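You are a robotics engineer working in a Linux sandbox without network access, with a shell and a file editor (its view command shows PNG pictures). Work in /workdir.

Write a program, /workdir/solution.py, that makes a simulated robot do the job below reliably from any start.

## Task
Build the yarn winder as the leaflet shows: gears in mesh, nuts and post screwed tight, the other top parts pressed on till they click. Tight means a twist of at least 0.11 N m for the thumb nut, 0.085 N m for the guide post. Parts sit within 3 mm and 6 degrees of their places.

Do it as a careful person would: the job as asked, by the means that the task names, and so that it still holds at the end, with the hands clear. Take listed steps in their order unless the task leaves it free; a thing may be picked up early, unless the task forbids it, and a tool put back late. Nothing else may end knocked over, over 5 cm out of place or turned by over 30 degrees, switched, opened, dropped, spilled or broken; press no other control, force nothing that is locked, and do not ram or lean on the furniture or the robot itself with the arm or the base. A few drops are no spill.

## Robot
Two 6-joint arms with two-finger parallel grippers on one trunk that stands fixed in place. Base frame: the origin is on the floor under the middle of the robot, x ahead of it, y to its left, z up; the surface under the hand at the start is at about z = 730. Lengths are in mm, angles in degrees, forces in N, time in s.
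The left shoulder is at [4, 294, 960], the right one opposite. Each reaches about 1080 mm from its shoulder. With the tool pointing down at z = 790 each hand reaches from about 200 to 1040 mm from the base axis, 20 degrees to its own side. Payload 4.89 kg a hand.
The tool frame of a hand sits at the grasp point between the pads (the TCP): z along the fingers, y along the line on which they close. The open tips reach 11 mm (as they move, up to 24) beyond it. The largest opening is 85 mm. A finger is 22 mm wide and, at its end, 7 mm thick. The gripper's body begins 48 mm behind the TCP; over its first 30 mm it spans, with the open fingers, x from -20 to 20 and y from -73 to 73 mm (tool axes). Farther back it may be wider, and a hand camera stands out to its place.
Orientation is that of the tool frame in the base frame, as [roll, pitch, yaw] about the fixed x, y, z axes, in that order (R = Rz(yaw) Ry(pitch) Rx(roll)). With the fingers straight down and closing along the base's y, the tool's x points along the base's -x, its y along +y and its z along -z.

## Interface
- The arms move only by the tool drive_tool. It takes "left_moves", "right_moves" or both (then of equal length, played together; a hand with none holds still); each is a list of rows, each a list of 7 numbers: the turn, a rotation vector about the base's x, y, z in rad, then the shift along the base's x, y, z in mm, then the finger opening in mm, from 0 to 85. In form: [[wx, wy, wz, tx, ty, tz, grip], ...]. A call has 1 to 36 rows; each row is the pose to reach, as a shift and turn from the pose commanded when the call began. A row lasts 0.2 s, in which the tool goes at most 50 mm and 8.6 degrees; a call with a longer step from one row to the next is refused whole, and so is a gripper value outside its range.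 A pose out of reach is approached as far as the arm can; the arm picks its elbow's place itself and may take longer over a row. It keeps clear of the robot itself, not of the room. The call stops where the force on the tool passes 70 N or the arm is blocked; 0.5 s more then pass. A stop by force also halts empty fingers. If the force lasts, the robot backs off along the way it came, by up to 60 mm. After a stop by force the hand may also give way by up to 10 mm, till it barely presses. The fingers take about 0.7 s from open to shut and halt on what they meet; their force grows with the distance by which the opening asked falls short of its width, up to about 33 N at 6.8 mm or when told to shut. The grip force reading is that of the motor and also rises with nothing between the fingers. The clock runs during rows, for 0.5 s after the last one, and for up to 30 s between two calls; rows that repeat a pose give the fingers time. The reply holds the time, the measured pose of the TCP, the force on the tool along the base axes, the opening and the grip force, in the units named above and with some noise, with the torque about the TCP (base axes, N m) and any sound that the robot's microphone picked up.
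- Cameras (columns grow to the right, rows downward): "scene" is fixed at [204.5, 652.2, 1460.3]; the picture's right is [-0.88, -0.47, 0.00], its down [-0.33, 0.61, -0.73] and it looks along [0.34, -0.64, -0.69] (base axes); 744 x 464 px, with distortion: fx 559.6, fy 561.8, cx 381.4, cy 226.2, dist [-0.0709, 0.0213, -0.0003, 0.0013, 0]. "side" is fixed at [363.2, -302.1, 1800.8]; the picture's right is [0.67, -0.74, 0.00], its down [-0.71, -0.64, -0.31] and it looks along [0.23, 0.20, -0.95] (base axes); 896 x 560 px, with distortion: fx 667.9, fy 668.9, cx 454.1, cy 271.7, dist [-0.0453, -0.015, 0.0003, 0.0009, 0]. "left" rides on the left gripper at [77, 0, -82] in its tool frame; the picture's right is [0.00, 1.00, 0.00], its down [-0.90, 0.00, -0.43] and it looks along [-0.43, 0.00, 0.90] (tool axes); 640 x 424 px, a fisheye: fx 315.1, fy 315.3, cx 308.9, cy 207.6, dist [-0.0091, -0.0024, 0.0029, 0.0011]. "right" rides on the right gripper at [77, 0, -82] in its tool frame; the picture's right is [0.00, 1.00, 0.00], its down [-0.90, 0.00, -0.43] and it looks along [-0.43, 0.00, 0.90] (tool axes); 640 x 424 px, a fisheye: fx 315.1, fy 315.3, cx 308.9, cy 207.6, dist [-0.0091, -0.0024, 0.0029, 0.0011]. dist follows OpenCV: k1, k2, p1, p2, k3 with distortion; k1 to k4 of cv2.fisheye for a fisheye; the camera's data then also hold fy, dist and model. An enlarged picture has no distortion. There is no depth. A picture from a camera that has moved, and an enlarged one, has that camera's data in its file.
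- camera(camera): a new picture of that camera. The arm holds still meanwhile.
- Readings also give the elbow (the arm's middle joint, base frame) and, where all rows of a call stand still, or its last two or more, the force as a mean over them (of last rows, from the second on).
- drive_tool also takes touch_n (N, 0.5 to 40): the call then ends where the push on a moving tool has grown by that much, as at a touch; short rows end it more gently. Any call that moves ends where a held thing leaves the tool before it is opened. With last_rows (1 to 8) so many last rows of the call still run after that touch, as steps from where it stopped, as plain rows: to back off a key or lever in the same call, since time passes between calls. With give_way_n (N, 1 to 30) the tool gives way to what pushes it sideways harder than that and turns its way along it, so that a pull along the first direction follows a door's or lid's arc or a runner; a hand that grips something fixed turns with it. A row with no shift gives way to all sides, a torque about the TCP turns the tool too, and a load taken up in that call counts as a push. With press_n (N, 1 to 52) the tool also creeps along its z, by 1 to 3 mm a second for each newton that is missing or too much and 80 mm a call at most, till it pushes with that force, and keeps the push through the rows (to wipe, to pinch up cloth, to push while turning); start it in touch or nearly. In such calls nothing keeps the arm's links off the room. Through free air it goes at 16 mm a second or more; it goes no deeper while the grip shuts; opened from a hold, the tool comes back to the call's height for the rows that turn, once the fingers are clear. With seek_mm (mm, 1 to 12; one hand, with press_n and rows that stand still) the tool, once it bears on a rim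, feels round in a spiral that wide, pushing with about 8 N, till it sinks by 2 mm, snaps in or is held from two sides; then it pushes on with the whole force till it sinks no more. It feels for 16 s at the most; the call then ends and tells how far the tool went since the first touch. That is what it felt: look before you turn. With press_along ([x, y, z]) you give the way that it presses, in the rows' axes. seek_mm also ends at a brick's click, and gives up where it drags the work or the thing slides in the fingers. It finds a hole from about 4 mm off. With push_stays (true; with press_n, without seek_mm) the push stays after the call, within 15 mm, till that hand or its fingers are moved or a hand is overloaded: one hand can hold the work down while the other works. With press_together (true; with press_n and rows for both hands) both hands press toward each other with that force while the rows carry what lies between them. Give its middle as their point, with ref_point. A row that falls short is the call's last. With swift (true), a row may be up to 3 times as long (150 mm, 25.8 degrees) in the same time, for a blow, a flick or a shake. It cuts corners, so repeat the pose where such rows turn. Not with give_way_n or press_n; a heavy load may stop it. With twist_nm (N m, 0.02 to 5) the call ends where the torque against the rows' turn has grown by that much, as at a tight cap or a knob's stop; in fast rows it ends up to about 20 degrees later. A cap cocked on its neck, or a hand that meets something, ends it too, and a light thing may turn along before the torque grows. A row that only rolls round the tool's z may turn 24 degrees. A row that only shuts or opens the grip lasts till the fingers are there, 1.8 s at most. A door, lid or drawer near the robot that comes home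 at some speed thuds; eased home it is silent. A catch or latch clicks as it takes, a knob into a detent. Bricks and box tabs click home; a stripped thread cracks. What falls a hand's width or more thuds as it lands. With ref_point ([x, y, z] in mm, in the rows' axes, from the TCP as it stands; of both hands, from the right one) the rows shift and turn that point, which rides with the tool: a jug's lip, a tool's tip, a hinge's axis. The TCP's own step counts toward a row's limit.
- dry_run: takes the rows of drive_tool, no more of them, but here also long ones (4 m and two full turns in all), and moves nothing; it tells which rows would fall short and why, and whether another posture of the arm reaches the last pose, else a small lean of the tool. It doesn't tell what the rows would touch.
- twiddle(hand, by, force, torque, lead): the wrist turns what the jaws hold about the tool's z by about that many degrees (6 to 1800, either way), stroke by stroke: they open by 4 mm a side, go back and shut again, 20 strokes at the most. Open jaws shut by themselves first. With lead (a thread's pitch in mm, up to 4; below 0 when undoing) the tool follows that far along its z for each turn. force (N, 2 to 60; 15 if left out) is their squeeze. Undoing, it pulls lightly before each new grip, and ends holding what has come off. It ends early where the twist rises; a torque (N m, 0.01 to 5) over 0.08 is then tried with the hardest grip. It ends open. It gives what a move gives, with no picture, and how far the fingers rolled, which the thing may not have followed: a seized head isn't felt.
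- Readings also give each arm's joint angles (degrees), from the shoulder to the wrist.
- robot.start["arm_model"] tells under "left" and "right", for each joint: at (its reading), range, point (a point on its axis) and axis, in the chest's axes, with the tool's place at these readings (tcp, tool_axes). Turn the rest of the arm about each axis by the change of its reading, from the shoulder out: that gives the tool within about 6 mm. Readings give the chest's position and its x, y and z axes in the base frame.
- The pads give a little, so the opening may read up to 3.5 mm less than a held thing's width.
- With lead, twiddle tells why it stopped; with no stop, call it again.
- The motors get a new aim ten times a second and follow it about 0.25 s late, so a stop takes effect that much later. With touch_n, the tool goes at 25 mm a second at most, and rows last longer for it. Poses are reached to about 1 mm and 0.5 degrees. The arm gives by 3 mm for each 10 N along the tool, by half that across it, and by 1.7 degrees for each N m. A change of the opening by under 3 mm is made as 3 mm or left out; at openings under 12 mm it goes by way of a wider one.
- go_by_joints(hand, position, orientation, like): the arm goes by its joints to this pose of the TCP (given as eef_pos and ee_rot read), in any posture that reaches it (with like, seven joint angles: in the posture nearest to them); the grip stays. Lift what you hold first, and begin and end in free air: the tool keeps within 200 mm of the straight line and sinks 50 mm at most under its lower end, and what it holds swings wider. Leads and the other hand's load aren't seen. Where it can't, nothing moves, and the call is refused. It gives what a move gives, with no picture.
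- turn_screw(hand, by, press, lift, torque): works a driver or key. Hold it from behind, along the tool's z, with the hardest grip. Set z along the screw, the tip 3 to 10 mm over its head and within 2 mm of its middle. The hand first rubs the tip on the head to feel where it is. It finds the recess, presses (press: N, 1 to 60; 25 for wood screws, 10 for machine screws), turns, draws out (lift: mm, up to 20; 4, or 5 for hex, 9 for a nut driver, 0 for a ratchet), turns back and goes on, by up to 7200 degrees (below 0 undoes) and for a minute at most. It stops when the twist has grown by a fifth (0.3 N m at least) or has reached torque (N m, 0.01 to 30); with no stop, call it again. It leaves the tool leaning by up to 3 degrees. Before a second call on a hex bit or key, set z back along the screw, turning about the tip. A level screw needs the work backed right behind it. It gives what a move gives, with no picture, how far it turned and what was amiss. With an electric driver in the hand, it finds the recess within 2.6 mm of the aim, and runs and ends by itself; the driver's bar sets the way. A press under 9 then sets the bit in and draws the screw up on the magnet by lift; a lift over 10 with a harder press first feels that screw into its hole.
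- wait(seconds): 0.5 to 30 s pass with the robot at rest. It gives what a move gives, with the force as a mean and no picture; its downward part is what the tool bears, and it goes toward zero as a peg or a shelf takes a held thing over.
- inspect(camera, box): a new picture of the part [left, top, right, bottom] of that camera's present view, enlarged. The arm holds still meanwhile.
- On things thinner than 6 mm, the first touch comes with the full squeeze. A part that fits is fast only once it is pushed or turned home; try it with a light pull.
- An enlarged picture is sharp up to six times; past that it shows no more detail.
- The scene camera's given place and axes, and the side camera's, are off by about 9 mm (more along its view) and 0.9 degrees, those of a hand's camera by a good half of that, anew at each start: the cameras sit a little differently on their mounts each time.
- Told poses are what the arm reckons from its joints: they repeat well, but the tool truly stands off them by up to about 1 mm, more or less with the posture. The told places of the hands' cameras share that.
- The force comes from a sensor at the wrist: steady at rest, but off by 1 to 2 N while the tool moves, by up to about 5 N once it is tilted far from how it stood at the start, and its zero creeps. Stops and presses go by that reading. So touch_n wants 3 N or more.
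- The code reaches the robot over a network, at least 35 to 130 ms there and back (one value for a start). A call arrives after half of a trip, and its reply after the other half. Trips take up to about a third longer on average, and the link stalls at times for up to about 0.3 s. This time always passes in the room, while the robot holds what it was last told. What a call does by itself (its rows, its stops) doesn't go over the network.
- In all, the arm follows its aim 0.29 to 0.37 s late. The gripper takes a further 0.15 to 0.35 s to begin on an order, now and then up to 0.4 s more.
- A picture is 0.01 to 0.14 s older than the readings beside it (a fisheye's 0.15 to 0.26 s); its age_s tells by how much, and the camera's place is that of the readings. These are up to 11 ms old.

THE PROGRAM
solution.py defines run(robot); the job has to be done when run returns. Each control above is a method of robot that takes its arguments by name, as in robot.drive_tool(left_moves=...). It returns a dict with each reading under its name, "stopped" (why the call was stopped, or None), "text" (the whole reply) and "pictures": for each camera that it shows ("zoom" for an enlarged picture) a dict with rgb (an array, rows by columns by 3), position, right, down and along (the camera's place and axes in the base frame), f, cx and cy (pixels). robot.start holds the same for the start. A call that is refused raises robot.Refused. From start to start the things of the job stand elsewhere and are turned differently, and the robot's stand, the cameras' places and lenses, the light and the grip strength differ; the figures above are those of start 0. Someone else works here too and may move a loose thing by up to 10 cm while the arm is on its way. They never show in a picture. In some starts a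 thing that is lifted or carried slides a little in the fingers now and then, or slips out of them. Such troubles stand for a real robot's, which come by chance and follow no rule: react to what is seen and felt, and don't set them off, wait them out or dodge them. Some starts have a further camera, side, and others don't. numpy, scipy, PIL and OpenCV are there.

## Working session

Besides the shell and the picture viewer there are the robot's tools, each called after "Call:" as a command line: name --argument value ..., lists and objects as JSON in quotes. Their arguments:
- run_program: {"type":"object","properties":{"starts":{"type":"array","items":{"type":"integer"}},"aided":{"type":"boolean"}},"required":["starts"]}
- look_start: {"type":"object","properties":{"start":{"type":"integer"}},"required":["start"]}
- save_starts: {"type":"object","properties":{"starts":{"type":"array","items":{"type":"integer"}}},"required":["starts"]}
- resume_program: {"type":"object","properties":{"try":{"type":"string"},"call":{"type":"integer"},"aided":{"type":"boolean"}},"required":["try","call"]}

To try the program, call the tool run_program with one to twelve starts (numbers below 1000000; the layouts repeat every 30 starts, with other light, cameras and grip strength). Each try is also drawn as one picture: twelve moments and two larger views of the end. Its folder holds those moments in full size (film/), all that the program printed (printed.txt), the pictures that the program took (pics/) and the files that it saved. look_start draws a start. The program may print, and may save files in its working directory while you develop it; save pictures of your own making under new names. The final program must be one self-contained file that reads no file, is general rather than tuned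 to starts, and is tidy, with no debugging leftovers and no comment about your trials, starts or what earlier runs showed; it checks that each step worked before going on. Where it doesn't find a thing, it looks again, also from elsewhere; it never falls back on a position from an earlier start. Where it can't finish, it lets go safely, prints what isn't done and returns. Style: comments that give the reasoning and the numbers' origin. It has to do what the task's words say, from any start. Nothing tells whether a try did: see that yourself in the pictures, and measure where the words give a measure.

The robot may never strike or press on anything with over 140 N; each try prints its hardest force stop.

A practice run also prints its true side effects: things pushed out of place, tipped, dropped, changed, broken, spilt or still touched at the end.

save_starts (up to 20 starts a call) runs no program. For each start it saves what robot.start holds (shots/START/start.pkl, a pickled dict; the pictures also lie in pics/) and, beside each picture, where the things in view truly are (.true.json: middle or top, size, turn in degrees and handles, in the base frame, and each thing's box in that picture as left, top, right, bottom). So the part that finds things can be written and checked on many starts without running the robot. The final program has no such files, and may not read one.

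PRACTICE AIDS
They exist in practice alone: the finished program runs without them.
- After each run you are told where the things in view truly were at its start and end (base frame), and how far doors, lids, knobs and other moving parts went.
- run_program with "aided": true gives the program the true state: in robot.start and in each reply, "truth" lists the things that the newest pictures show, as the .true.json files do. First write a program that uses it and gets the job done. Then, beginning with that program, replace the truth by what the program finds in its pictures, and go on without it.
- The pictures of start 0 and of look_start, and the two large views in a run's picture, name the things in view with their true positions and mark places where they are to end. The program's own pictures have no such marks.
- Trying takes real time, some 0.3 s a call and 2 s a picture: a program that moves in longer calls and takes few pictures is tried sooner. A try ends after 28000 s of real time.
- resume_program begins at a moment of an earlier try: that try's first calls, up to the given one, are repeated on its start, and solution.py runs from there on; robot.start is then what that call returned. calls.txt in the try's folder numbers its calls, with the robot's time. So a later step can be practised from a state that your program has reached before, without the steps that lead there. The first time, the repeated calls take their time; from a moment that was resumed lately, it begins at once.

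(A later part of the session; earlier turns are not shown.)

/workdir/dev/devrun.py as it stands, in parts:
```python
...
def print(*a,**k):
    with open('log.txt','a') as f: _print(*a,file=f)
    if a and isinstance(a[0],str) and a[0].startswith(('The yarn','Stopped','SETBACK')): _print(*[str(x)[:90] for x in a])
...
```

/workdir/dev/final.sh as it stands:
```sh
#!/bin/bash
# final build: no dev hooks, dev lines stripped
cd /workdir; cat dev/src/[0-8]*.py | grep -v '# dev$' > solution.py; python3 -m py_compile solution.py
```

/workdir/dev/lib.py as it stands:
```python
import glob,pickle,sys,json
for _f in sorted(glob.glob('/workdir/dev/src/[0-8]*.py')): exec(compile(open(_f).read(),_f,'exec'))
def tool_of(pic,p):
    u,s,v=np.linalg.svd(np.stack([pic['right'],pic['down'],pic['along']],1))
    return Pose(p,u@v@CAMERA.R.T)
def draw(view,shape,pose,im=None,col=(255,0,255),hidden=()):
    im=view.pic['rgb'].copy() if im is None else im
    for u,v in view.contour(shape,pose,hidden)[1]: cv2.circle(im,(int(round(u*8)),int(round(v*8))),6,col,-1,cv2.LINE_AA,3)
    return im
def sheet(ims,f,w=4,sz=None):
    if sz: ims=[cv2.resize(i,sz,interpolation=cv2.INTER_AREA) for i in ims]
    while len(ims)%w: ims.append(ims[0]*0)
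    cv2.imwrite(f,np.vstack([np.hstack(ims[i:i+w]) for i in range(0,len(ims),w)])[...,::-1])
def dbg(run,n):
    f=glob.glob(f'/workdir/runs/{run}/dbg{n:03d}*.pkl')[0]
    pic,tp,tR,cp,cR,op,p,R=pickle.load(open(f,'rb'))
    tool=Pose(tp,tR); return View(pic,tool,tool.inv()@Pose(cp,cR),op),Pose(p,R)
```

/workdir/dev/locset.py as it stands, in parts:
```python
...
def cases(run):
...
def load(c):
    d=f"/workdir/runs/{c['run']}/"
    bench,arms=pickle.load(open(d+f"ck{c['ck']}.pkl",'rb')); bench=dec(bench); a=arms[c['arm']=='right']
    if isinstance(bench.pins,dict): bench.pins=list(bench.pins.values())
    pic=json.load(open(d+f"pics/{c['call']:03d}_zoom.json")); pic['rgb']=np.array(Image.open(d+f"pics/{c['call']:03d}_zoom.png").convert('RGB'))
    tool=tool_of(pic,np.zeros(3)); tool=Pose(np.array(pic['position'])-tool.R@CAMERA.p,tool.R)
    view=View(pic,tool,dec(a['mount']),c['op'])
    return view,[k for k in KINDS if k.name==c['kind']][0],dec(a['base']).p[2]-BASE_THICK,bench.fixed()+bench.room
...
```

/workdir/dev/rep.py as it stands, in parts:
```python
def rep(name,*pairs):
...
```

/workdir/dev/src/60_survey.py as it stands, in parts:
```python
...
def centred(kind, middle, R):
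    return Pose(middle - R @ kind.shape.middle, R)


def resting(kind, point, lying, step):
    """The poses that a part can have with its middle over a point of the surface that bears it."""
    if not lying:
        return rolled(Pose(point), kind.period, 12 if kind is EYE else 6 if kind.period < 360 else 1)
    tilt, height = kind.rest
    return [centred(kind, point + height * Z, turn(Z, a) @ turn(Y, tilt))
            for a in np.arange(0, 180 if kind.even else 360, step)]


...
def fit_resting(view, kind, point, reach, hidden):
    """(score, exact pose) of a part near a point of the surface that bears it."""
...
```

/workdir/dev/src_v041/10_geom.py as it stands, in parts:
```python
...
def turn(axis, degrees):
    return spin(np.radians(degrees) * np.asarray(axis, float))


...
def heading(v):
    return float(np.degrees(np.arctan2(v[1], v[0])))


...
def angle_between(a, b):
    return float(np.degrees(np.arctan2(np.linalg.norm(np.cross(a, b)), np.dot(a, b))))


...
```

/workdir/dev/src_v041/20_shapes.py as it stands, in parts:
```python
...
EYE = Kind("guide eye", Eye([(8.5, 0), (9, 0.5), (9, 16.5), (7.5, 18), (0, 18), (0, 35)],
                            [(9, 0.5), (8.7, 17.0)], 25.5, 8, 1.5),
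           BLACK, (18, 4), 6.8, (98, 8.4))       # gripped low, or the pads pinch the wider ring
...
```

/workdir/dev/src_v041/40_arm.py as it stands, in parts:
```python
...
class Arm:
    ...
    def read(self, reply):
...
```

View /tmp/o.png

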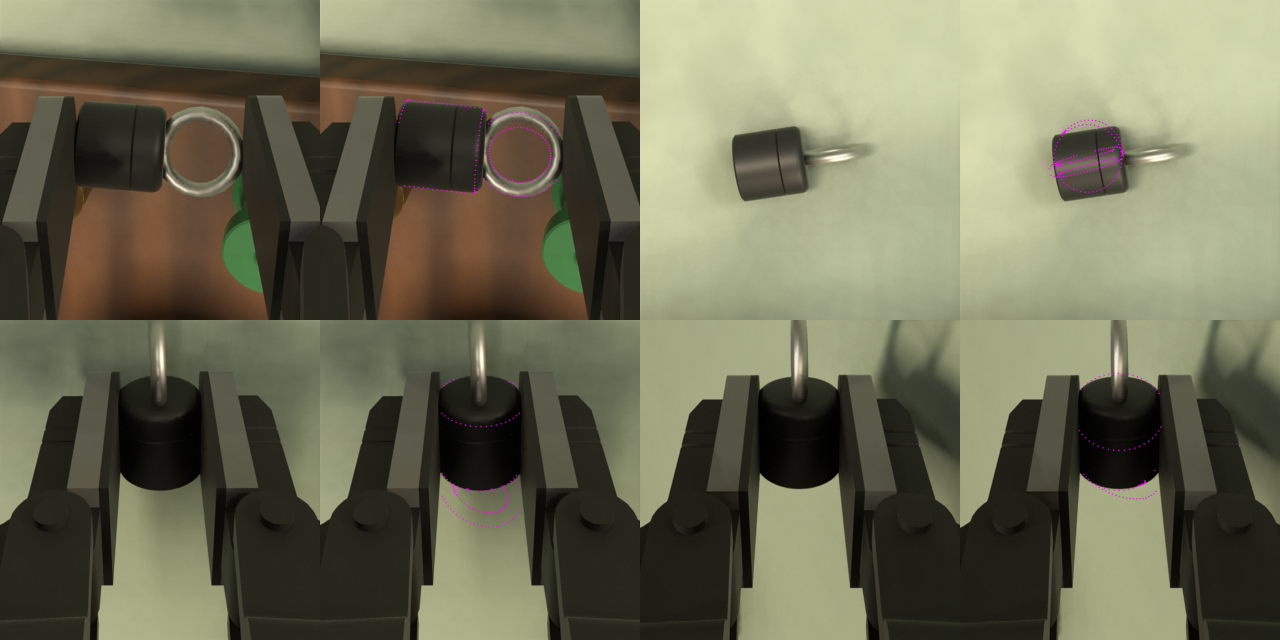

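```bash
cd /workdir && cat > /tmp/e.py <<'EOF'
exec(open('/workdir/dev/rep.py').read())
rep('60_survey.py','''    return [centred(kind, point + height * Z, turn(Z, a) @ turn(Y, tilt))
            for a in np.arange(0, 180 if kind.even else 360, step)]
''','''    # The eye can also lie with its ring on edge, which lifts that end.
    leans = [turn(Y, tilt)] + [turn(Y, 87) @ turn(Z, 90)] * (kind is EYE)
    return [centred(kind, point + height * Z, turn(Z, a) @ lean)
            for lean in leans for a in np.arange(0, 180 if kind.even else 360, step)]
''')
EOF
python3 /tmp/e.py; cat dev/reg.py dev/locset.py; cat > /tmp/a.py <<'EOF'
exec(open('/workdir/dev/lib.py').read())
v,p=dbg('041_start107',58)
s,q=fit_resting(v,EYE,np.r_[(p@EYE.shape.middle)[:2],730],14,[]); print(s,(q@EYE.shape.middle).round(1),angle_between(q.axis,Z),heading(q.axis))
EOF
python3 /tmp/a.py
```

```text
# offline regression: survey on datasets 0-11, locate set
__name__='x'
exec(open('/workdir/dev/ds.py').read()); load_s=load
_b=open('/workdir/dev/ds.py').read()
exec(open('/workdir/dev/locset.py').read().split('\n',1)[1].replace('def load(','def loadc('))
cv2.setNumThreads(1)
def surv(s):
    b,sv,miss=bench_of(s); T=[t for t in truth(s) if t['name'] in NAMES]; bad=[]
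    for th in b.things:
        ts=[t for t in T if NAMES[t['name']] is th.kind]
        d=min([np.linalg.norm(np.array(t['centre'][:2])-th.middle[:2]) for t in ts],default=-1)
        if d>9: bad.append((th.kind.name,round(d)))
    return s,[k.name for k in miss],bad,len(b.strangers)
def loc(c):
    view,kind,table,hidden=loadc(c)
    sc,pose=fit_resting(view,kind,np.r_[c['true'][:2] if np.linalg.norm((c['true']-c['mid'])[:2])<12 else c['mid'][:2],table],14,hidden)
    t=angle_between(pose.axis,Z); e=abs(t-c['tilt'])
    if kind.even: e=min(e,abs(180-t-c['tilt']))
    d=np.linalg.norm((pose@kind.shape.middle-c['true'])[:2])
    return (c['run'],c['call'],c['kind'],round(float(sc),2),c['tilt'],round(t),round(d,1)) if e>20 or sc<0.33 or (d>3 and kind is NUT) else None
import __main__
for f in (surv,loc): setattr(__main__,f.__name__,f); f.__module__='__main__'
from multiprocessing import Pool
with Pool(2) as p:
    if 's' in sys.argv[1]:
        for r in p.map(surv,range(12),1): print(r)
    if 'l' in sys.argv[1]:
        for r in p.map(loc,allcases(),4):
            if r: print(r)
exec(open('/workdir/dev/lib.py').read())
import re,os
from PIL import Image
src=open('/workdir/dev/devrun.py').read()
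exec(src[src.index('def enc'):src.index('def CHECKPOINT')])
def cases(run):
    d=f'/workdir/runs/{run}/'
    f=d+'log.txt' if os.path.exists(d+'log.txt') else d+'printed.txt'
    ins=[int(l.split()[0]) for l in open(d+'calls.txt') if l.split()[-1]=='inspect']
    zs=sorted(int(os.path.basename(f).split('_')[0]) for f in glob.glob(d+'pics/*_zoom.json'))
    out=[];i=None;op=85;ck=None
    for l in open(f):
        m=re.match(r'== checkpoint .* call (\d+)',l)
        if m:
            c=int(m[1]); i=sum(k<=c for k in ins); ck=c; op=85; continue
        if i is None: continue
        if l.startswith('plan '): op=float(re.search(r'\) (\d+) ',l)[1])
        if l.startswith(('SETBACK','set down')): op=85
        if l.startswith(('hold ','seen ','crank ')): i+=1
        if l.startswith('perched'): i+=int(re.search(r' \d+ (\d+) ',l)[1])
        if l.startswith('locate'):
            m=re.match(r'locate (.*) (left|right) \[(.*?)\] ([\d.]+) T:\[(.*?)\] tilt (\d+)/(\d+) yaw (\S+)/',l)
            if m and i<len(ins):
                mid=np.array(m[3].split(),float); t=mid+np.array(m[5].split(),float)
                out.append(dict(run=run,call=zs[i],kind=m[1],arm=m[2],mid=mid,score=float(m[4]),true=t,tilt=int(m[6]),got=int(m[7]),yaw=float(m[8]),op=op,ck=ck))
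            i+=1
    return out
def load(c):
    d=f"/workdir/runs/{c['run']}/"
    bench,arms=pickle.load(open(d+f"ck{c['ck']}.pkl",'rb')); bench=dec(bench); a=arms[c['arm']=='right']
    if isinstance(bench.pins,dict): bench.pins=list(bench.pins.values())
    pic=json.load(open(d+f"pics/{c['call']:03d}_zoom.json")); pic['rgb']=np.array(Image.open(d+f"pics/{c['call']:03d}_zoom.png").convert('RGB'))
    tool=tool_of(pic,np.zeros(3)); tool=Pose(np.array(pic['position'])-tool.R@CAMERA.p,tool.R)
    view=View(pic,tool,dec(a['mount']),c['op'])
    return view,[k for k in KINDS if k.name==c['kind']][0],dec(a['base']).p[2]-BASE_THICK,bench.fixed()+bench.room
def allcases():
    return [c for r in sorted(os.listdir('/workdir/runs')) if int(r[:3])>=18 for c in cases(r)]
if __name__=='__main__':
    cs=allcases(); print(len(cs),collections.Counter(c['kind'] for c in cs))
    for c in cs:
        if abs(c['tilt']-c['got'])>25 and not(c['kind'] in('spacer','tension spool') and abs(c['tilt']-c['got'])>160) or c['score']<0.42: print(c['run'],c['call'],c['kind'],c['score'],c['tilt'],c['got'],c['op'])
0.37673341882109246 [551.  180.8 738.4] 87.01156601435311 97.70547041474425
```

```bash
cd /workdir && cat > /tmp/a.py <<'EOF'
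__name__='x'
exec(open('/workdir/dev/locset.py').read())
cv2.setNumThreads(1)
cs=[c for r in sorted(os.listdir('/workdir/runs')) if r[:3] in('028','035','037','039','041') for c in cases(r) if c['kind']=='guide eye']
def loc(c):
    view,kind,table,hidden=load(c)
    sc,pose=fit_resting(view,kind,np.r_[c['true'][:2] if np.linalg.norm((c['true']-c['mid'])[:2])<12 else c['mid'][:2],table],14,hidden)
    t=angle_between(pose.axis,Z); d=np.linalg.norm((pose@kind.shape.middle-c['true'])[:2])
    return (c['run'],c['call'],c['score'],round(float(sc),2),c['tilt'],c['got'],round(t),round(np.linalg.norm((c['true']-c['mid'])[:2]),1),round(d,1))
import __main__; __main__.loc=loc; loc.__module__='__main__'
from multiprocessing import Pool
with Pool(2) as p: R=p.map(loc,cs,4)
print(len(R))
for r in R:
    if abs(r[4]-r[6])>4 or r[3]<r[2]-0.08 or r[8]>r[7]+1.5: print(r)
EOF
time timeout 570 python3 /tmp/a.py
```

```text
275
('028_start36', 484, 0.58, 0.57, 98, 98, 98, np.float64(0.4), np.float64(2.3))
('028_start46', 404, 0.49, 0.5, 98, 98, 98, np.float64(0.6), np.float64(4.2))
('028_start46', 407, 0.58, 0.47, 98, 98, 98, np.float64(1.1), np.float64(10.4))
('028_start46', 422, 0.62, 0.61, 0, 0, 0, np.float64(0.4), np.float64(4.6))
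('028_start46', 425, 0.53, 0.51, 0, 0, 0, np.float64(0.2), np.float64(5.4))
('035_start66', 629, 0.09, 0.28, 95, 98, 87, np.float64(23.0), np.float64(8.4))
('035_start70', 506, 0.57, 0.55, 98, 98, 98, np.float64(1.0), np.float64(3.4))
('037_start52', 508, 0.6, 0.58, 98, 98, 98, np.float64(1.6), np.float64(3.2))
('037_start80', 582, 0.56, 0.56, 98, 98, 98, np.float64(1.0), np.float64(2.8))
('039_start95', 921, 0.52, 0.54, 98, 98, 98, np.float64(0.3), np.float64(2.1))
('041_start105', 477, 0.57, 0.55, 98, 98, 98, np.float64(1.6), np.float64(3.2))
('041_start107', 612, 0.04, 0.04, 98, 0, 87, np.float64(61.6), np.float64(63.6))
real	1m21.437s
user	2m38.435s
sys	0m0.736s
```

```bash
cd /workdir && dev/final.sh && cp solution.py dev/final_042.py && cp -r dev/src dev/src_v042 && grep -n "dev$\|TRUTH\|DEBUG\|CHECKPOINT\|PERCHED\|HOLD(" solution.py; python3 -m pyflakes solution.py 2>&1 | head; awk 'length>120' solution.py | wc -l; wc -l solution.py
```

```text
python3.13: No module named pyflakes
0
2176 solution.py
```

Call:
run_program --starts '[110,111,112,113,114,115,116,117,118,119,120,121]'

```text
start 110: the program ran to its end; ended at 1592 s after 611 calls; force stops 0; side effects: none; picture: runs/042_start110/film.png
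truly, at the start (base frame, mm): gear spacer middle [535.0, -259.0, 735.0], turned 61.0 degrees; gear spacer middle [751.0, -242.0, 735.0], turned -170.0 degrees; gear spacer middle [889.0, -454.0, 735.0], turned -94.0 degrees; large gear middle [657.0, -316.0, 745.0], turned -110.0 degrees; middle gear middle [418.0, -46.0, 741.0], turned -148.0 degrees; small gear middle [792.0, -368.0, 755.0], turned 10.0 degrees; thumb nut middle [799.0, 327.0, 736.0], turned -161.0 degrees; thumb nut middle [812.0, 69.0, 736.0], turned -179.0 degrees; thumb nut middle [817.0, 265.0, 736.0], turned 12.0 degrees; crank handle middle [751.0, 76.0, 741.0], turned 78.0 degrees; yarn platter middle [545.0, 7.0, 738.0], turned 112.0 degrees; winding cone middle [788.0, 190.0, 752.0], turned 162.0 degrees; tension spool middle [815.0, -40.0, 741.0], turned -12.0 degrees; guide post middle [652.0, 220.0, 740.0], turned 73.0 degrees; guide eye middle [722.0, 284.0, 738.0], turned 31.0 degrees; braiding bobbin middle [605.0, 467.0, 748.0], turned -90.0 degrees
truly, at the end (base frame, mm): gear spacer middle [670.0, -32.0, 755.0], turned 90.0 degrees; gear spacer middle [670.0, -105.0, 755.0], turned -155.0 degrees; gear spacer middle [670.0, 13.0, 755.0], turned -90.0 degrees; large gear middle [670.0, -105.0, 775.0], turned -88.0 degrees; middle gear middle [670.0, -32.0, 771.0], turned -83.0 degrees; small gear middle [670.0, 13.0, 785.0], turned 30.0 degrees; thumb nut middle [670.0, 13.0, 824.0], turned 169.0 degrees; thumb nut middle [670.0, -32.0, 789.0], turned 151.0 degrees; thumb nut middle [670.0, -105.0, 789.0], turned 12.0 degrees; crank handle middle [671.0, -136.0, 797.0], turned 85.0 degrees; yarn platter middle [670.0, 13.0, 808.0], turned 112.0 degrees; winding cone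 middle [670.0, 13.0, 850.0], turned -60.0 degrees; tension spool middle [705.0, 102.0, 765.0], turned -14.0 degrees; guide post middle [640.0, 102.0, 791.0], turned -57.0 degrees; guide eye middle [640.0, 102.0, 838.0], turned 90.0 degrees; braiding bobbin middle [605.0, 467.0, 748.0], turned -90.0 degrees
The yarn winder is built.

start 111: the program ran to its end; ended at 2117 s after 801 calls; force stops 0; side effects: none; picture: runs/042_start111/film.png
truly, at the start (base frame, mm): gear spacer middle [717.0, -253.0, 735.0], turned 10.0 degrees; gear spacer middle [811.0, -435.0, 735.0], turned -163.0 degrees; gear spacer middle [665.0, -222.0, 735.0], turned -174.0 degrees; large gear middle [552.0, -165.0, 745.0], turned 4.0 degrees; middle gear middle [704.0, -325.0, 741.0], turned 155.0 degrees; small gear middle [908.0, -397.0, 755.0], turned 173.0 degrees; thumb nut middle [918.0, -87.0, 736.0], turned 76.0 degrees; thumb nut middle [902.0, -7.0, 736.0], turned 115.0 degrees; thumb nut middle [861.0, 214.0, 736.0], turned -172.0 degrees; crank handle middle [789.0, -273.0, 741.0], turned 5.0 degrees; yarn platter middle [634.0, 241.0, 738.0], turned -11.0 degrees; winding cone middle [639.0, 56.0, 752.0], turned 79.0 degrees; tension spool middle [810.0, -204.0, 741.0], turned -7.0 degrees; guide post middle [956.0, 232.0, 740.0], turned 100.0 degrees; guide eye middle [818.0, 145.0, 738.0], turned -105.0 degrees
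truly, at the end (base frame, mm): gear spacer middle [770.0, -32.0, 755.0], turned 9.0 degrees; gear spacer middle [770.0, 14.0, 755.0], turned -165.0 degrees; gear spacer middle [770.0, -105.0, 755.0], turned 133.0 degrees; large gear middle [770.0, -105.0, 775.0], turned -89.0 degrees; middle gear middle [770.0, -32.0, 771.0], turned -141.0 degrees; small gear middle [770.0, 13.0, 785.0], turned -180.0 degrees; thumb nut middle [770.0, -105.0, 789.0], turned 117.0 degrees; thumb nut middle [770.0, -32.0, 789.0], turned 146.0 degrees; thumb nut middle [770.0, 14.0, 824.0], turned -171.0 degrees; crank handle middle [770.0, -136.0, 797.0], turned 71.0 degrees; yarn platter middle [770.0, 13.0, 808.0], turned -11.0 degrees; winding cone middle [770.0, 13.0, 850.0], turned 76.0 degrees; tension spool middle [805.0, 102.0, 765.0], turned -136.0 degrees; guide post middle [740.0, 102.0, 791.0], turned -42.0 degrees; guide eye middle [740.0, 102.0, 838.0], turned -90.0 degrees
The yarn winder is built.

start 112: the program ran to its end; ended at 1650 s after 644 calls; force stops 0; side effects: none; picture: runs/042_start112/film.png
truly, at the start (base frame, mm): gear spacer middle [904.0, -341.0, 735.0], turned 32.0 degrees; gear spacer middle [639.0, -378.0, 735.0], turned 146.0 degrees; gear spacer middle [821.0, -108.0, 735.0], turned -99.0 degrees; large gear middle [647.0, -233.0, 745.0], turned -22.0 degrees; middle gear middle [673.0, -485.0, 741.0], turned -123.0 degrees; small gear middle [544.0, -164.0, 755.0], turned 173.0 degrees; thumb nut middle [609.0, 235.0, 736.0], turned -79.0 degrees; thumb nut middle [746.0, 182.0, 736.0], turned -112.0 degrees; thumb nut middle [516.0, 378.0, 736.0], turned -53.0 degrees; crank handle middle [585.0, -22.0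, 741.0], turned -174.0 degrees; yarn platter middle [831.0, 280.0, 738.0], turned -94.0 degrees; winding cone middle [496.0, 261.0, 752.0], turned 139.0 degrees; tension spool middle [810.0, -18.0, 741.0], turned 2.0 degrees; guide post middle [812.0, 60.0, 740.0], turned -119.0 degrees; guide eye middle [663.0, 184.0, 738.0], turned 5.0 degrees; braiding bobbin middle [605.0, 467.0, 748.0], turned -90.0 degrees
truly, at the end (base frame, mm): gear spacer middle [670.0, 13.0, 755.0], turned 32.0 degrees; gear spacer middle [670.0, -32.0, 755.0], turned 176.0 degrees; gear spacer middle [670.0, -105.0, 755.0], turned -98.0 degrees; large gear middle [670.0, -105.0, 775.0], turned -90.0 degrees; middle gear middle [670.0, -32.0, 771.0], turned -63.0 degrees; small gear middle [670.0, 14.0, 785.0], turned -178.0 degrees; thumb nut middle [670.0, -105.0, 789.0], turned -108.0 degrees; thumb nut middle [670.0, -32.0, 789.0], turned -143.0 degrees; thumb nut middle [670.0, 13.0, 824.0], turned -54.0 degrees; crank handle middle [670.0, -136.0, 797.0], turned 127.0 degrees; yarn platter middle [670.0, 14.0, 808.0], turned -92.0 degrees; winding cone middle [670.0, 14.0, 850.0], turned -53.0 degrees; tension spool middle [705.0, 102.0, 765.0], turned 16.0 degrees; guide post middle [640.0, 102.0, 791.0], turned 47.0 degrees; guide eye middle [640.0, 102.0, 838.0], turned 91.0 degrees; braiding bobbin middle [605.0, 467.0, 748.0], turned -90.0 degrees
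The yarn winder is built.

start 113: the program ran to its end; ended at 1653 s after 631 calls; force stops 0; side effects: none; picture: runs/042_start113/film.png
truly, at the start (base frame, mm): gear spacer middle [688.0, -212.0, 735.0], turned -46.0 degrees; gear spacer middle [522.0, -306.0, 735.0], turned 90.0 degrees; gear spacer middle [675.0, -263.0, 735.0], turned 79.0 degrees; large gear middle [785.0, -253.0, 745.0], turned -29.0 degrees; middle gear middle [604.0, -312.0, 741.0], turned 63.0 degrees; small gear middle [800.0, -390.0, 755.0], turned 83.0 degrees; thumb nut middle [850.0, 158.0, 736.0], turned 115.0 degrees; thumb nut middle [467.0, 89.0, 736.0], turned -151.0 degrees; thumb nut middle [772.0, 156.0, 736.0], turned 146.0 degrees; crank handle middle [729.0, -422.0, 741.0], turned -90.0 degrees; yarn platter middle [576.0, -70.0, 738.0], turned 160.0 degrees; winding cone middle [737.0, 358.0, 752.0], turned 67.0 degrees; tension spool middle [821.0, -82.0, 741.0], turned 92.0 degrees; guide post middle [591.0, 276.0, 740.0], turned 8.0 degrees; guide eye middle [683.0, 242.0, 738.0], turned 143.0 degrees
truly, at the end (base frame, mm): gear spacer middle [720.0, -105.0, 755.0], turned -90.0 degrees; gear spacer middle [720.0, 14.0, 755.0], turned 87.0 degrees; gear spacer middle [720.0, -32.0, 755.0], turned 110.0 degrees; large gear middle [720.0, -105.0, 775.0], turned -89.0 degrees; middle gear middle [720.0, -32.0, 771.0], turned 119.0 degrees; small gear middle [720.0, 14.0, 785.0], turned 92.0 degrees; thumb nut middle [720.0, -105.0, 789.0], turned 119.0 degrees; thumb nut middle [720.0, 14.0, 824.0], turned -152.0 degrees; thumb nut middle [720.0, -32.0, 789.0], turned -169.0 degrees; crank handle middle [721.0, -136.0, 797.0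], turned 58.0 degrees; yarn platter middle [720.0, 14.0, 808.0], turned 163.0 degrees; winding cone middle [720.0, 14.0, 850.0], turned -76.0 degrees; tension spool middle [755.0, 102.0, 765.0], turned -24.0 degrees; guide post middle [690.0, 102.0, 791.0], turned -83.0 degrees; guide eye middle [690.0, 102.0, 838.0], turned 89.0 degrees; braiding bobbin middle [655.0, 467.0, 748.0], turned -90.0 degrees
The yarn winder is built.

start 114: the program ran to its end; ended at 1685 s after 655 calls; force stops 0; side effects: none; picture: runs/042_start114/film.png
truly, at the start (base frame, mm): gear spacer middle [1035.0, -383.0, 735.0], turned 126.0 degrees; gear spacer middle [890.0, -81.0, 735.0], turned 85.0 degrees; gear spacer middle [968.0, -457.0, 735.0], turned -76.0 degrees; large gear middle [624.0, -412.0, 745.0], turned -155.0 degrees; middle gear middle [770.0, -334.0, 741.0], turned 75.0 degrees; small gear middle [849.0, -437.0, 755.0], turned 68.0 degrees; thumb nut middle [730.0, 229.0, 736.0], turned -50.0 degrees; thumb nut middle [849.0, 84.0, 736.0], turned 166.0 degrees; thumb nut middle [915.0, 36.0, 736.0], turned 172.0 degrees; crank handle middle [891.0, -205.0, 741.0], turned -169.0 degrees; yarn platter middle [757.0, 83.0, 738.0], turned -23.0 degrees; winding cone middle [1035.0, 227.0, 752.0], turned -73.0 degrees; tension spool middle [910.0, -409.0, 741.0], turned 122.0 degrees; guide post middle [606.0, 157.0, 740.0], turned 85.0 degrees; guide eye middle [533.0, 201.0, 738.0], turned 162.0 degrees; braiding bobbin middle [705.0, 367.0, 748.0], turned -90.0 degrees
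truly, at the end (base frame, mm): gear spacer middle [770.0, -132.0, 755.0], turned 141.0 degrees; gear spacer middle [770.0, -205.0, 755.0], turned 85.0 degrees; gear spacer middle [770.0, -86.0, 755.0], turned -77.0 degrees; large gear middle [770.0, -205.0, 775.0], turned -90.0 degrees; middle gear middle [770.0, -132.0, 771.0], turned 119.0 degrees; small gear middle [770.0, -86.0, 785.0], turned 91.0 degrees; thumb nut middle [770.0, -87.0, 824.0], turned -50.0 degrees; thumb nut middle [770.0, -205.0, 789.0], turned -162.0 degrees; thumb nut middle [770.0, -132.0, 789.0], turned -145.0 degrees; crank handle middle [770.0, -236.0, 797.0], turned 0.0 degrees; yarn platter middle [770.0, -86.0, 808.0], turned -7.0 degrees; winding cone middle [770.0, -86.0, 850.0], turned -65.0 degrees; tension spool middle [805.0, 2.0, 765.0], turned -150.0 degrees; guide post middle [740.0, 2.0, 791.0], turned 17.0 degrees; guide eye middle [740.0, 2.0, 838.0], turned 89.0 degrees
The yarn winder is built.

start 115: the program ran to its end; ended at 1436 s after 505 calls; force stops 0; side effects: none; picture: runs/042_start115/film.png
truly, at the start (base frame, mm): gear spacer middle [548.0, -60.0, 735.0], turned 141.0 degrees; gear spacer middle [425.0, -375.0, 735.0], turned 126.0 degrees; gear spacer middle [825.0, -82.0, 735.0], turned -46.0 degrees; large gear middle [796.0, -325.0, 745.0], turned 108.0 degrees; middle gear middle [648.0, -422.0, 741.0], turned 61.0 degrees; small gear middle [566.0, -199.0, 755.0], turned 139.0 degrees; thumb nut middle [634.0, 345.0, 736.0], turned -65.0 degrees; thumb nut middle [581.0, 58.0, 736.0], turned 133.0 degrees; thumb nut middle [828.0, 99.0, 736.0], turned -33.0 degrees; crank handle middle [763.0, 10.0, 741.0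], turned 178.0 degrees; yarn platter middle [641.0, 252.0, 738.0], turned -94.0 degrees; winding cone middle [393.0, 225.0, 752.0], turned -73.0 degrees; tension spool middle [821.0, -219.0, 741.0], turned -14.0 degrees; guide post middle [791.0, 299.0, 740.0], turned -88.0 degrees; guide eye middle [797.0, 188.0, 738.0], turned -60.0 degrees; braiding bobbin middle [605.0, 467.0, 748.0], turned -90.0 degrees
truly, at the end (base frame, mm): gear spacer middle [670.0, -105.0, 755.0], turned 143.0 degrees; gear spacer middle [670.0, 13.0, 755.0], turned 125.0 degrees; gear spacer middle [670.0, -32.0, 755.0], turned -16.0 degrees; large gear middle [670.0, -105.0, 775.0], turned -88.0 degrees; middle gear middle [670.0, -32.0, 771.0], turned 77.0 degrees; small gear middle [670.0, 14.0, 785.0], turned 150.0 degrees; thumb nut middle [670.0, 13.0, 824.0], turned -65.0 degrees; thumb nut middle [670.0, -32.0, 789.0], turned 179.0 degrees; thumb nut middle [670.0, -105.0, 789.0], turned -96.0 degrees; crank handle middle [671.0, -136.0, 797.0], turned 129.0 degrees; yarn platter middle [670.0, 14.0, 808.0], turned -109.0 degrees; winding cone middle [670.0, 14.0, 850.0], turned -59.0 degrees; tension spool middle [705.0, 102.0, 765.0], turned -75.0 degrees; guide post middle [640.0, 102.0, 791.0], turned 17.0 degrees; guide eye middle [640.0, 102.0, 838.0], turned -90.0 degrees; braiding bobbin middle [605.0, 467.0, 748.0], turned -90.0 degrees
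The yarn winder is built.

start 116: the program ran to its end; ended at 1589 s after 596 calls; force stops 0; side effects: none; picture: runs/042_start116/film.png
truly, at the start (base frame, mm): gear spacer middle [848.0, -75.0, 735.0], turned -114.0 degrees; gear spacer middle [800.0, -84.0, 735.0], turned -32.0 degrees; gear spacer middle [841.0, -316.0, 735.0], turned 29.0 degrees; large gear middle [726.0, -318.0, 745.0], turned -80.0 degrees; middle gear middle [464.0, -209.0, 741.0], turned -51.0 degrees; small gear middle [580.0, -403.0, 755.0], turned 131.0 degrees; thumb nut middle [642.0, 37.0, 736.0], turned 58.0 degrees; thumb nut middle [853.0, 13.0, 736.0], turned -131.0 degrees; thumb nut middle [995.0, 162.0, 736.0], turned 132.0 degrees; crank handle middle [633.0, -158.0, 741.0], turned -93.0 degrees; yarn platter middle [787.0, 191.0, 738.0], turned 49.0 degrees; winding cone middle [664.0, 286.0, 752.0], turned 116.0 degrees; tension spool middle [753.0, -501.0, 741.0], turned 89.0 degrees; guide post middle [656.0, 184.0, 740.0], turned -147.0 degrees; guide eye middle [464.0, -132.0, 738.0], turned -119.0 degrees
truly, at the end (base frame, mm): gear spacer middle [720.0, -132.0, 755.0], turned -85.0 degrees; gear spacer middle [720.0, -205.0, 755.0], turned -33.0 degrees; gear spacer middle [720.0, -87.0, 755.0], turned 34.0 degrees; large gear middle [720.0, -205.0, 775.0], turned -89.0 degrees; middle gear middle [720.0, -132.0, 771.0], turned -22.0 degrees; small gear middle [720.0, -86.0, 785.0], turned 151.0 degrees; thumb nut middle [720.0, -132.0, 789.0], turned 133.0 degrees; thumb nut middle [720.0, -205.0, 789.0], turned -101.0 degrees; thumb nut middle [720.0, -87.0, 824.0], turned 133.0 degrees; crank handle middle [720.0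, -236.0, 797.0], turned -1.0 degrees; yarn platter middle [720.0, -86.0, 808.0], turned 34.0 degrees; winding cone middle [720.0, -86.0, 850.0], turned -14.0 degrees; tension spool middle [755.0, 2.0, 765.0], turned -106.0 degrees; guide post middle [690.0, 2.0, 791.0], turned 18.0 degrees; guide eye middle [690.0, 2.0, 838.0], turned -89.0 degrees; braiding bobbin middle [655.0, 367.0, 748.0], turned -90.0 degrees
The yarn winder is built.

start 117: the program ran to its end; ended at 1424 s after 527 calls; force stops 0; side effects: none; picture: runs/042_start117/film.png
truly, at the start (base frame, mm): gear spacer middle [558.0, -2.0, 735.0], turned 130.0 degrees; gear spacer middle [589.0, -446.0, 735.0], turned 169.0 degrees; gear spacer middle [856.0, -463.0, 735.0], turned 49.0 degrees; large gear middle [440.0, -351.0, 745.0], turned 4.0 degrees; middle gear middle [758.0, -532.0, 741.0], turned 94.0 degrees; small gear middle [800.0, -336.0, 755.0], turned -11.0 degrees; thumb nut middle [748.0, -45.0, 736.0], turned -171.0 degrees; thumb nut middle [755.0, 51.0, 736.0], turned 25.0 degrees; thumb nut middle [582.0, 74.0, 736.0], turned -93.0 degrees; crank handle middle [590.0, -249.0, 741.0], turned -109.0 degrees; yarn platter middle [670.0, 258.0, 738.0], turned -179.0 degrees; winding cone middle [852.0, 366.0, 752.0], turned -120.0 degrees; tension spool middle [559.0, -178.0, 741.0], turned -9.0 degrees; guide post middle [654.0, 162.0, 740.0], turned -55.0 degrees; guide eye middle [434.0, 50.0, 738.0], turned -178.0 degrees; braiding bobbin middle [605.0, 417.0, 748.0], turned -90.0 degrees
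truly, at the end (base frame, mm): gear spacer middle [670.0, -155.0, 755.0], turned 130.0 degrees; gear spacer middle [670.0, -82.0, 755.0], turned -163.0 degrees; gear spacer middle [670.0, -36.0, 755.0], turned 70.0 degrees; large gear middle [670.0, -155.0, 775.0], turned -89.0 degrees; middle gear middle [670.0, -82.0, 771.0], turned 139.0 degrees; small gear middle [670.0, -36.0, 785.0], turned 31.0 degrees; thumb nut middle [670.0, -82.0, 789.0], turned -111.0 degrees; thumb nut middle [670.0, -155.0, 789.0], turned 86.0 degrees; thumb nut middle [670.0, -36.0, 824.0], turned -108.0 degrees; crank handle middle [671.0, -186.0, 797.0], turned 34.0 degrees; yarn platter middle [670.0, -36.0, 808.0], turned 166.0 degrees; winding cone middle [670.0, -36.0, 850.0], turned -15.0 degrees; tension spool middle [705.0, 52.0, 765.0], turned -14.0 degrees; guide post middle [640.0, 52.0, 791.0], turned 62.0 degrees; guide eye middle [640.0, 52.0, 838.0], turned -90.0 degrees; braiding bobbin middle [605.0, 417.0, 748.0], turned -90.0 degrees
The yarn winder is built.

start 118: the program ran to its end; ended at 1445 s after 557 calls; force stops 0; side effects: none; picture: runs/042_start118/film.png
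truly, at the start (base frame, mm): gear spacer middle [701.0, -334.0, 735.0], turned -179.0 degrees; gear spacer middle [516.0, -426.0, 735.0], turned -123.0 degrees; gear spacer middle [764.0, -414.0, 735.0], turned -65.0 degrees; large gear middle [454.0, -134.0, 745.0], turned 137.0 degrees; middle gear middle [869.0, -292.0, 741.0], turned -92.0 degrees; small gear middle [442.0, -330.0, 755.0], turned -64.0 degrees; thumb nut middle [746.0, 77.0, 736.0], turned 108.0 degrees; thumb nut middle [480.0, 296.0, 736.0], turned -106.0 degrees; thumb nut middle [865.0, 253.0, 736.0], turned -115.0 degrees; crank handle middle [747.0, -144.0, 741.0], turned -66.0 degrees; yarn platter middle [469.0, 72.0, 738.0], turned 12.0 degrees; winding cone middle [759.0, 255.0, 752.0], turned 80.0 degrees; tension spool middle [739.0, -38.0, 741.0], turned -75.0 degrees; guide post middle [663.0, 322.0, 740.0], turned -153.0 degrees; guide eye middle [717.0, 136.0, 738.0], turned 70.0 degrees
truly, at the end (base frame, mm): gear spacer middle [620.0, -105.0, 755.0], turned -164.0 degrees; gear spacer middle [620.0, 14.0, 755.0], turned -127.0 degrees; gear spacer middle [620.0, -32.0, 755.0], turned -5.0 degrees; large gear middle [620.0, -105.0, 775.0], turned -89.0 degrees; middle gear middle [620.0, -32.0, 771.0], turned -42.0 degrees; small gear middle [620.0, 14.0, 785.0], turned -29.0 degrees; thumb nut middle [620.0, -32.0, 790.0], turned 64.0 degrees; thumb nut middle [620.0, -105.0, 790.0], turned -166.0 degrees; thumb nut middle [620.0, 14.0, 824.0], turned 143.0 degrees; crank handle middle [620.0, -136.0, 797.0], turned 20.0 degrees; yarn platter middle [620.0, 14.0, 808.0], turned 12.0 degrees; winding cone middle [620.0, 14.0, 850.0], turned -18.0 degrees; tension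 spool middle [655.0, 102.0, 765.0], turned 2.0 degrees; guide post middle [590.0, 102.0, 791.0], turned 4.0 degrees; guide eye middle [590.0, 102.0, 838.0], turned 89.0 degrees; braiding bobbin middle [555.0, 467.0, 748.0], turned -90.0 degrees
The yarn winder is built.

start 119: the program ran to its end; ended at 1701 s after 668 calls; force stops 0; side effects: none; picture: runs/042_start119/film.png
truly, at the start (base frame, mm): gear spacer middle [569.0, -153.0, 735.0], turned -89.0 degrees; gear spacer middle [889.0, -162.0, 735.0], turned -69.0 degrees; gear spacer middle [857.0, -283.0, 735.0], turned 161.0 degrees; large gear middle [836.0, -481.0, 745.0], turned -114.0 degrees; middle gear middle [724.0, -279.0, 741.0], turned 15.0 degrees; small gear middle [691.0, -381.0, 755.0], turned -9.0 degrees; thumb nut middle [693.0, -17.0, 736.0], turned 66.0 degrees; thumb nut middle [855.0, 239.0, 736.0], turned -135.0 degrees; thumb nut middle [895.0, 423.0, 736.0], turned -96.0 degrees; crank handle middle [797.0, -328.0, 741.0], turned 102.0 degrees; yarn platter middle [582.0, 4.0, 738.0], turned -78.0 degrees; winding cone middle [779.0, 161.0, 752.0], turned -169.0 degrees; tension spool middle [772.0, -196.0, 741.0], turned -54.0 degrees; guide post middle [886.0, -50.0, 740.0], turned -64.0 degrees; guide eye middle [747.0, 292.0, 738.0], turned 174.0 degrees
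truly, at the end (base frame, mm): gear spacer middle [770.0, -32.0, 755.0], turned -59.0 degrees; gear spacer middle [770.0, -105.0, 755.0], turned -68.0 degrees; gear spacer middle [770.0, 14.0, 755.0], turned 159.0 degrees; large gear middle [770.0, -105.0, 775.0], turned -89.0 degrees; middle gear middle [770.0, -32.0, 771.0], turned 76.0 degrees; small gear middle [770.0, 13.0, 785.0], turned 0.0 degrees; thumb nut middle [770.0, -32.0, 790.0], turned 8.0 degrees; thumb nut middle [770.0, -105.0, 790.0], turned 15.0 degrees; thumb nut middle [770.0, 14.0, 824.0], turned -64.0 degrees; crank handle middle [771.0, -136.0, 797.0], turned 53.0 degrees; yarn platter middle [770.0, 13.0, 808.0], turned -79.0 degrees; winding cone middle [770.0, 13.0, 850.0], turned 68.0 degrees; tension spool middle [805.0, 102.0, 765.0], turned -114.0 degrees; guide post middle [740.0, 102.0, 791.0], turned -47.0 degrees; guide eye middle [740.0, 102.0, 838.0], turned 89.0 degrees
The yarn winder is built.

start 120: the program ran to its end; ended at 1485 s after 537 calls; force stops 0; side effects: none; picture: runs/042_start120/film.png
truly, at the start (base frame, mm): gear spacer middle [609.0, -443.0, 735.0], turned 133.0 degrees; gear spacer middle [812.0, -411.0, 735.0], turned 45.0 degrees; gear spacer middle [550.0, -279.0, 735.0], turned 164.0 degrees; large gear middle [659.0, -246.0, 745.0], turned 26.0 degrees; middle gear middle [447.0, -79.0, 741.0], turned 4.0 degrees; small gear middle [765.0, -67.0, 755.0], turned -28.0 degrees; thumb nut middle [501.0, -12.0, 736.0], turned -32.0 degrees; thumb nut middle [583.0, 300.0, 736.0], turned -140.0 degrees; thumb nut middle [618.0, 397.0, 736.0], turned -115.0 degrees; crank handle middle [497.0, -189.0, 741.0],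 turned -105.0 degrees; yarn platter middle [606.0, 193.0, 738.0], turned 49.0 degrees; winding cone middle [450.0, 225.0, 752.0], turned -55.0 degrees; tension spool middle [920.0, -283.0, 741.0], turned -139.0 degrees; guide post middle [748.0, 134.0, 740.0], turned 129.0 degrees; guide eye middle [817.0, 295.0, 738.0], turned -145.0 degrees
truly, at the end (base frame, mm): gear spacer middle [620.0, -32.0, 755.0], turned 132.0 degrees; gear spacer middle [620.0, 14.0, 755.0], turned 24.0 degrees; gear spacer middle [620.0, -105.0, 755.0], turned 180.0 degrees; large gear middle [620.0, -105.0, 775.0], turned -90.0 degrees; middle gear middle [620.0, -32.0, 771.0], turned 19.0 degrees; small gear middle [620.0, 14.0, 785.0], turned -31.0 degrees; thumb nut middle [620.0, -32.0, 789.0], turned -1.0 degrees; thumb nut middle [620.0, -105.0, 789.0], turned 155.0 degrees; thumb nut middle [620.0, 14.0, 824.0], turned -84.0 degrees; crank handle middle [620.0, -136.0, 797.0], turned 153.0 degrees; yarn platter middle [620.0, 14.0, 808.0], turned 47.0 degrees; winding cone middle [620.0, 14.0, 850.0], turned -61.0 degrees; tension spool middle [655.0, 102.0, 765.0], turned -78.0 degrees; guide post middle [590.0, 102.0, 791.0], turned -45.0 degrees; guide eye middle [590.0, 102.0, 838.0], turned -90.0 degrees; braiding bobbin middle [555.0, 467.0, 748.0], turned -90.0 degrees
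The yarn winder is built.

start 121: the program ran to its end; ended at 1727 s after 701 calls; force stops 0; side effects: none; picture: runs/042_start121/film.png
truly, at the start (base frame, mm): gear spacer middle [748.0, -109.0, 735.0], turned 29.0 degrees; gear spacer middle [715.0, -182.0, 735.0], turned -12.0 degrees; gear spacer middle [869.0, -218.0, 735.0], turned -67.0 degrees; large gear middle [686.0, -282.0, 745.0], turned 157.0 degrees; middle gear middle [559.0, -163.0, 741.0], turned -112.0 degrees; small gear middle [752.0, -419.0, 755.0], turned 92.0 degrees; thumb nut middle [892.0, 317.0, 736.0], turned 12.0 degrees; thumb nut middle [766.0, 230.0, 736.0], turned 95.0 degrees; thumb nut middle [815.0, 377.0, 736.0], turned -101.0 degrees; crank handle middle [478.0, -385.0, 741.0], turned 148.0 degrees; yarn platter middle [785.0, 123.0, 738.0], turned 159.0 degrees; winding cone middle [507.0, 234.0, 752.0], turned 140.0 degrees; tension spool middle [571.0, -365.0, 741.0], turned -67.0 degrees; guide post middle [517.0, 60.0, 740.0], turned -90.0 degrees; guide eye middle [622.0, 216.0, 738.0], turned 7.0 degrees
truly, at the end (base frame, mm): gear spacer middle [670.0, -32.0, 755.0], turned 53.0 degrees; gear spacer middle [670.0, -105.0, 755.0], turned 90.0 degrees; gear spacer middle [670.0, 13.0, 755.0], turned -116.0 degrees; large gear middle [670.0, -105.0, 775.0], turned -91.0 degrees; middle gear middle [670.0, -32.0, 771.0], turned -61.0 degrees; small gear middle [670.0, 13.0, 785.0], turned 150.0 degrees; thumb nut middle [670.0, -105.0, 789.0], turned -23.0 degrees; thumb nut middle [670.0, -32.0, 789.0], turned 64.0 degrees; thumb nut middle [670.0, 13.0, 824.0], turned -103.0 degrees; crank handle middle [669.0, -136.0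, 797.0], turned 83.0 degrees; yarn platter middle [670.0, 13.0, 808.0], turned 159.0 degrees; winding cone middle [670.0, 13.0, 850.0], turned -37.0 degrees; tension spool middle [705.0, 102.0, 765.0], turned -67.0 degrees; guide post middle [640.0, 102.0, 791.0], turned 62.0 degrees; guide eye middle [640.0, 102.0, 838.0], turned 90.0 degrees; braiding bobbin middle [605.0, 467.0, 748.0], turned -90.0 degrees
The yarn winder is built.
```

```bash
cd /workdir && cmp solution.py dev/final_042.py && echo same && wc -l solution.py && ls runs | grep '^042' && ls runs/042_start110 && for d in runs/042_start*; do echo "== $d: $(wc -l < $d/calls.txt) calls"; cat $d/printed.txt | tail -8; done
```

```text
same
2176 solution.py
042_start110
042_start111
042_start112
042_start113
042_start114
042_start115
042_start116
042_start117
042_start118
042_start119
042_start120
042_start121
calls.txt
film
film.png
pics
printed.txt
solution.py
== runs/042_start110: 611 calls
The yarn winder is built.
== runs/042_start111: 801 calls
The yarn winder is built.
== runs/042_start112: 644 calls
The yarn winder is built.
== runs/042_start113: 631 calls
The yarn winder is built.
== runs/042_start114: 655 calls
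The yarn winder is built.
== runs/042_start115: 505 calls
The yarn winder is built.
== runs/042_start116: 596 calls
The yarn winder is built.
== runs/042_start117: 527 calls
The yarn winder is built.
== runs/042_start118: 557 calls
The yarn winder is built.
== runs/042_start119: 668 calls
The yarn winder is built.
== runs/042_start120: 537 calls
The yarn winder is built.
== runs/042_start121: 701 calls
The yarn winder is built.
```

```bash
cd /workdir && head -40 runs/042_start111/calls.txt | cut -c1-260; echo ...; grep -n -i -E "open\(|pickle|truth|\.json|imwrite|start [0-9]|trial|debug" solution.py | head -20
```

```text
1 0.1 s camera
2 1.5 s drive_tool
3 3.4 s drive_tool
4 3.5 s inspect
5 5.5 s drive_tool
6 5.6 s inspect
7 7.3 s drive_tool
8 7.3 s inspect
9 10.8 s drive_tool
10 10.9 s inspect
11 13.0 s drive_tool
12 13.0 s inspect
13 17.1 s drive_tool
14 17.2 s inspect
15 21.3 s drive_tool
16 21.3 s inspect
17 23.6 s drive_tool
18 23.7 s inspect
19 28.2 s drive_tool
20 28.3 s camera
21 30.4 s drive_tool
22 30.4 s camera
23 32.5 s drive_tool
24 32.6 s camera
25 35.7 s drive_tool
26 39.0 s drive_tool
27 39.0 s inspect
28 40.9 s drive_tool
29 41.0 s inspect
30 42.5 s drive_tool
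31 42.5 s inspect
32 46.0 s drive_tool
33 46.1 s inspect
34 48.2 s drive_tool
35 48.2 s inspect
36 52.4 s drive_tool
37 52.4 s inspect
38 56.7 s drive_tool
39 56.8 s inspect
40 59.1 s drive_tool
...
1812:        patience = itertools.count(400, -1)         # trial plans; each takes up to a second
```

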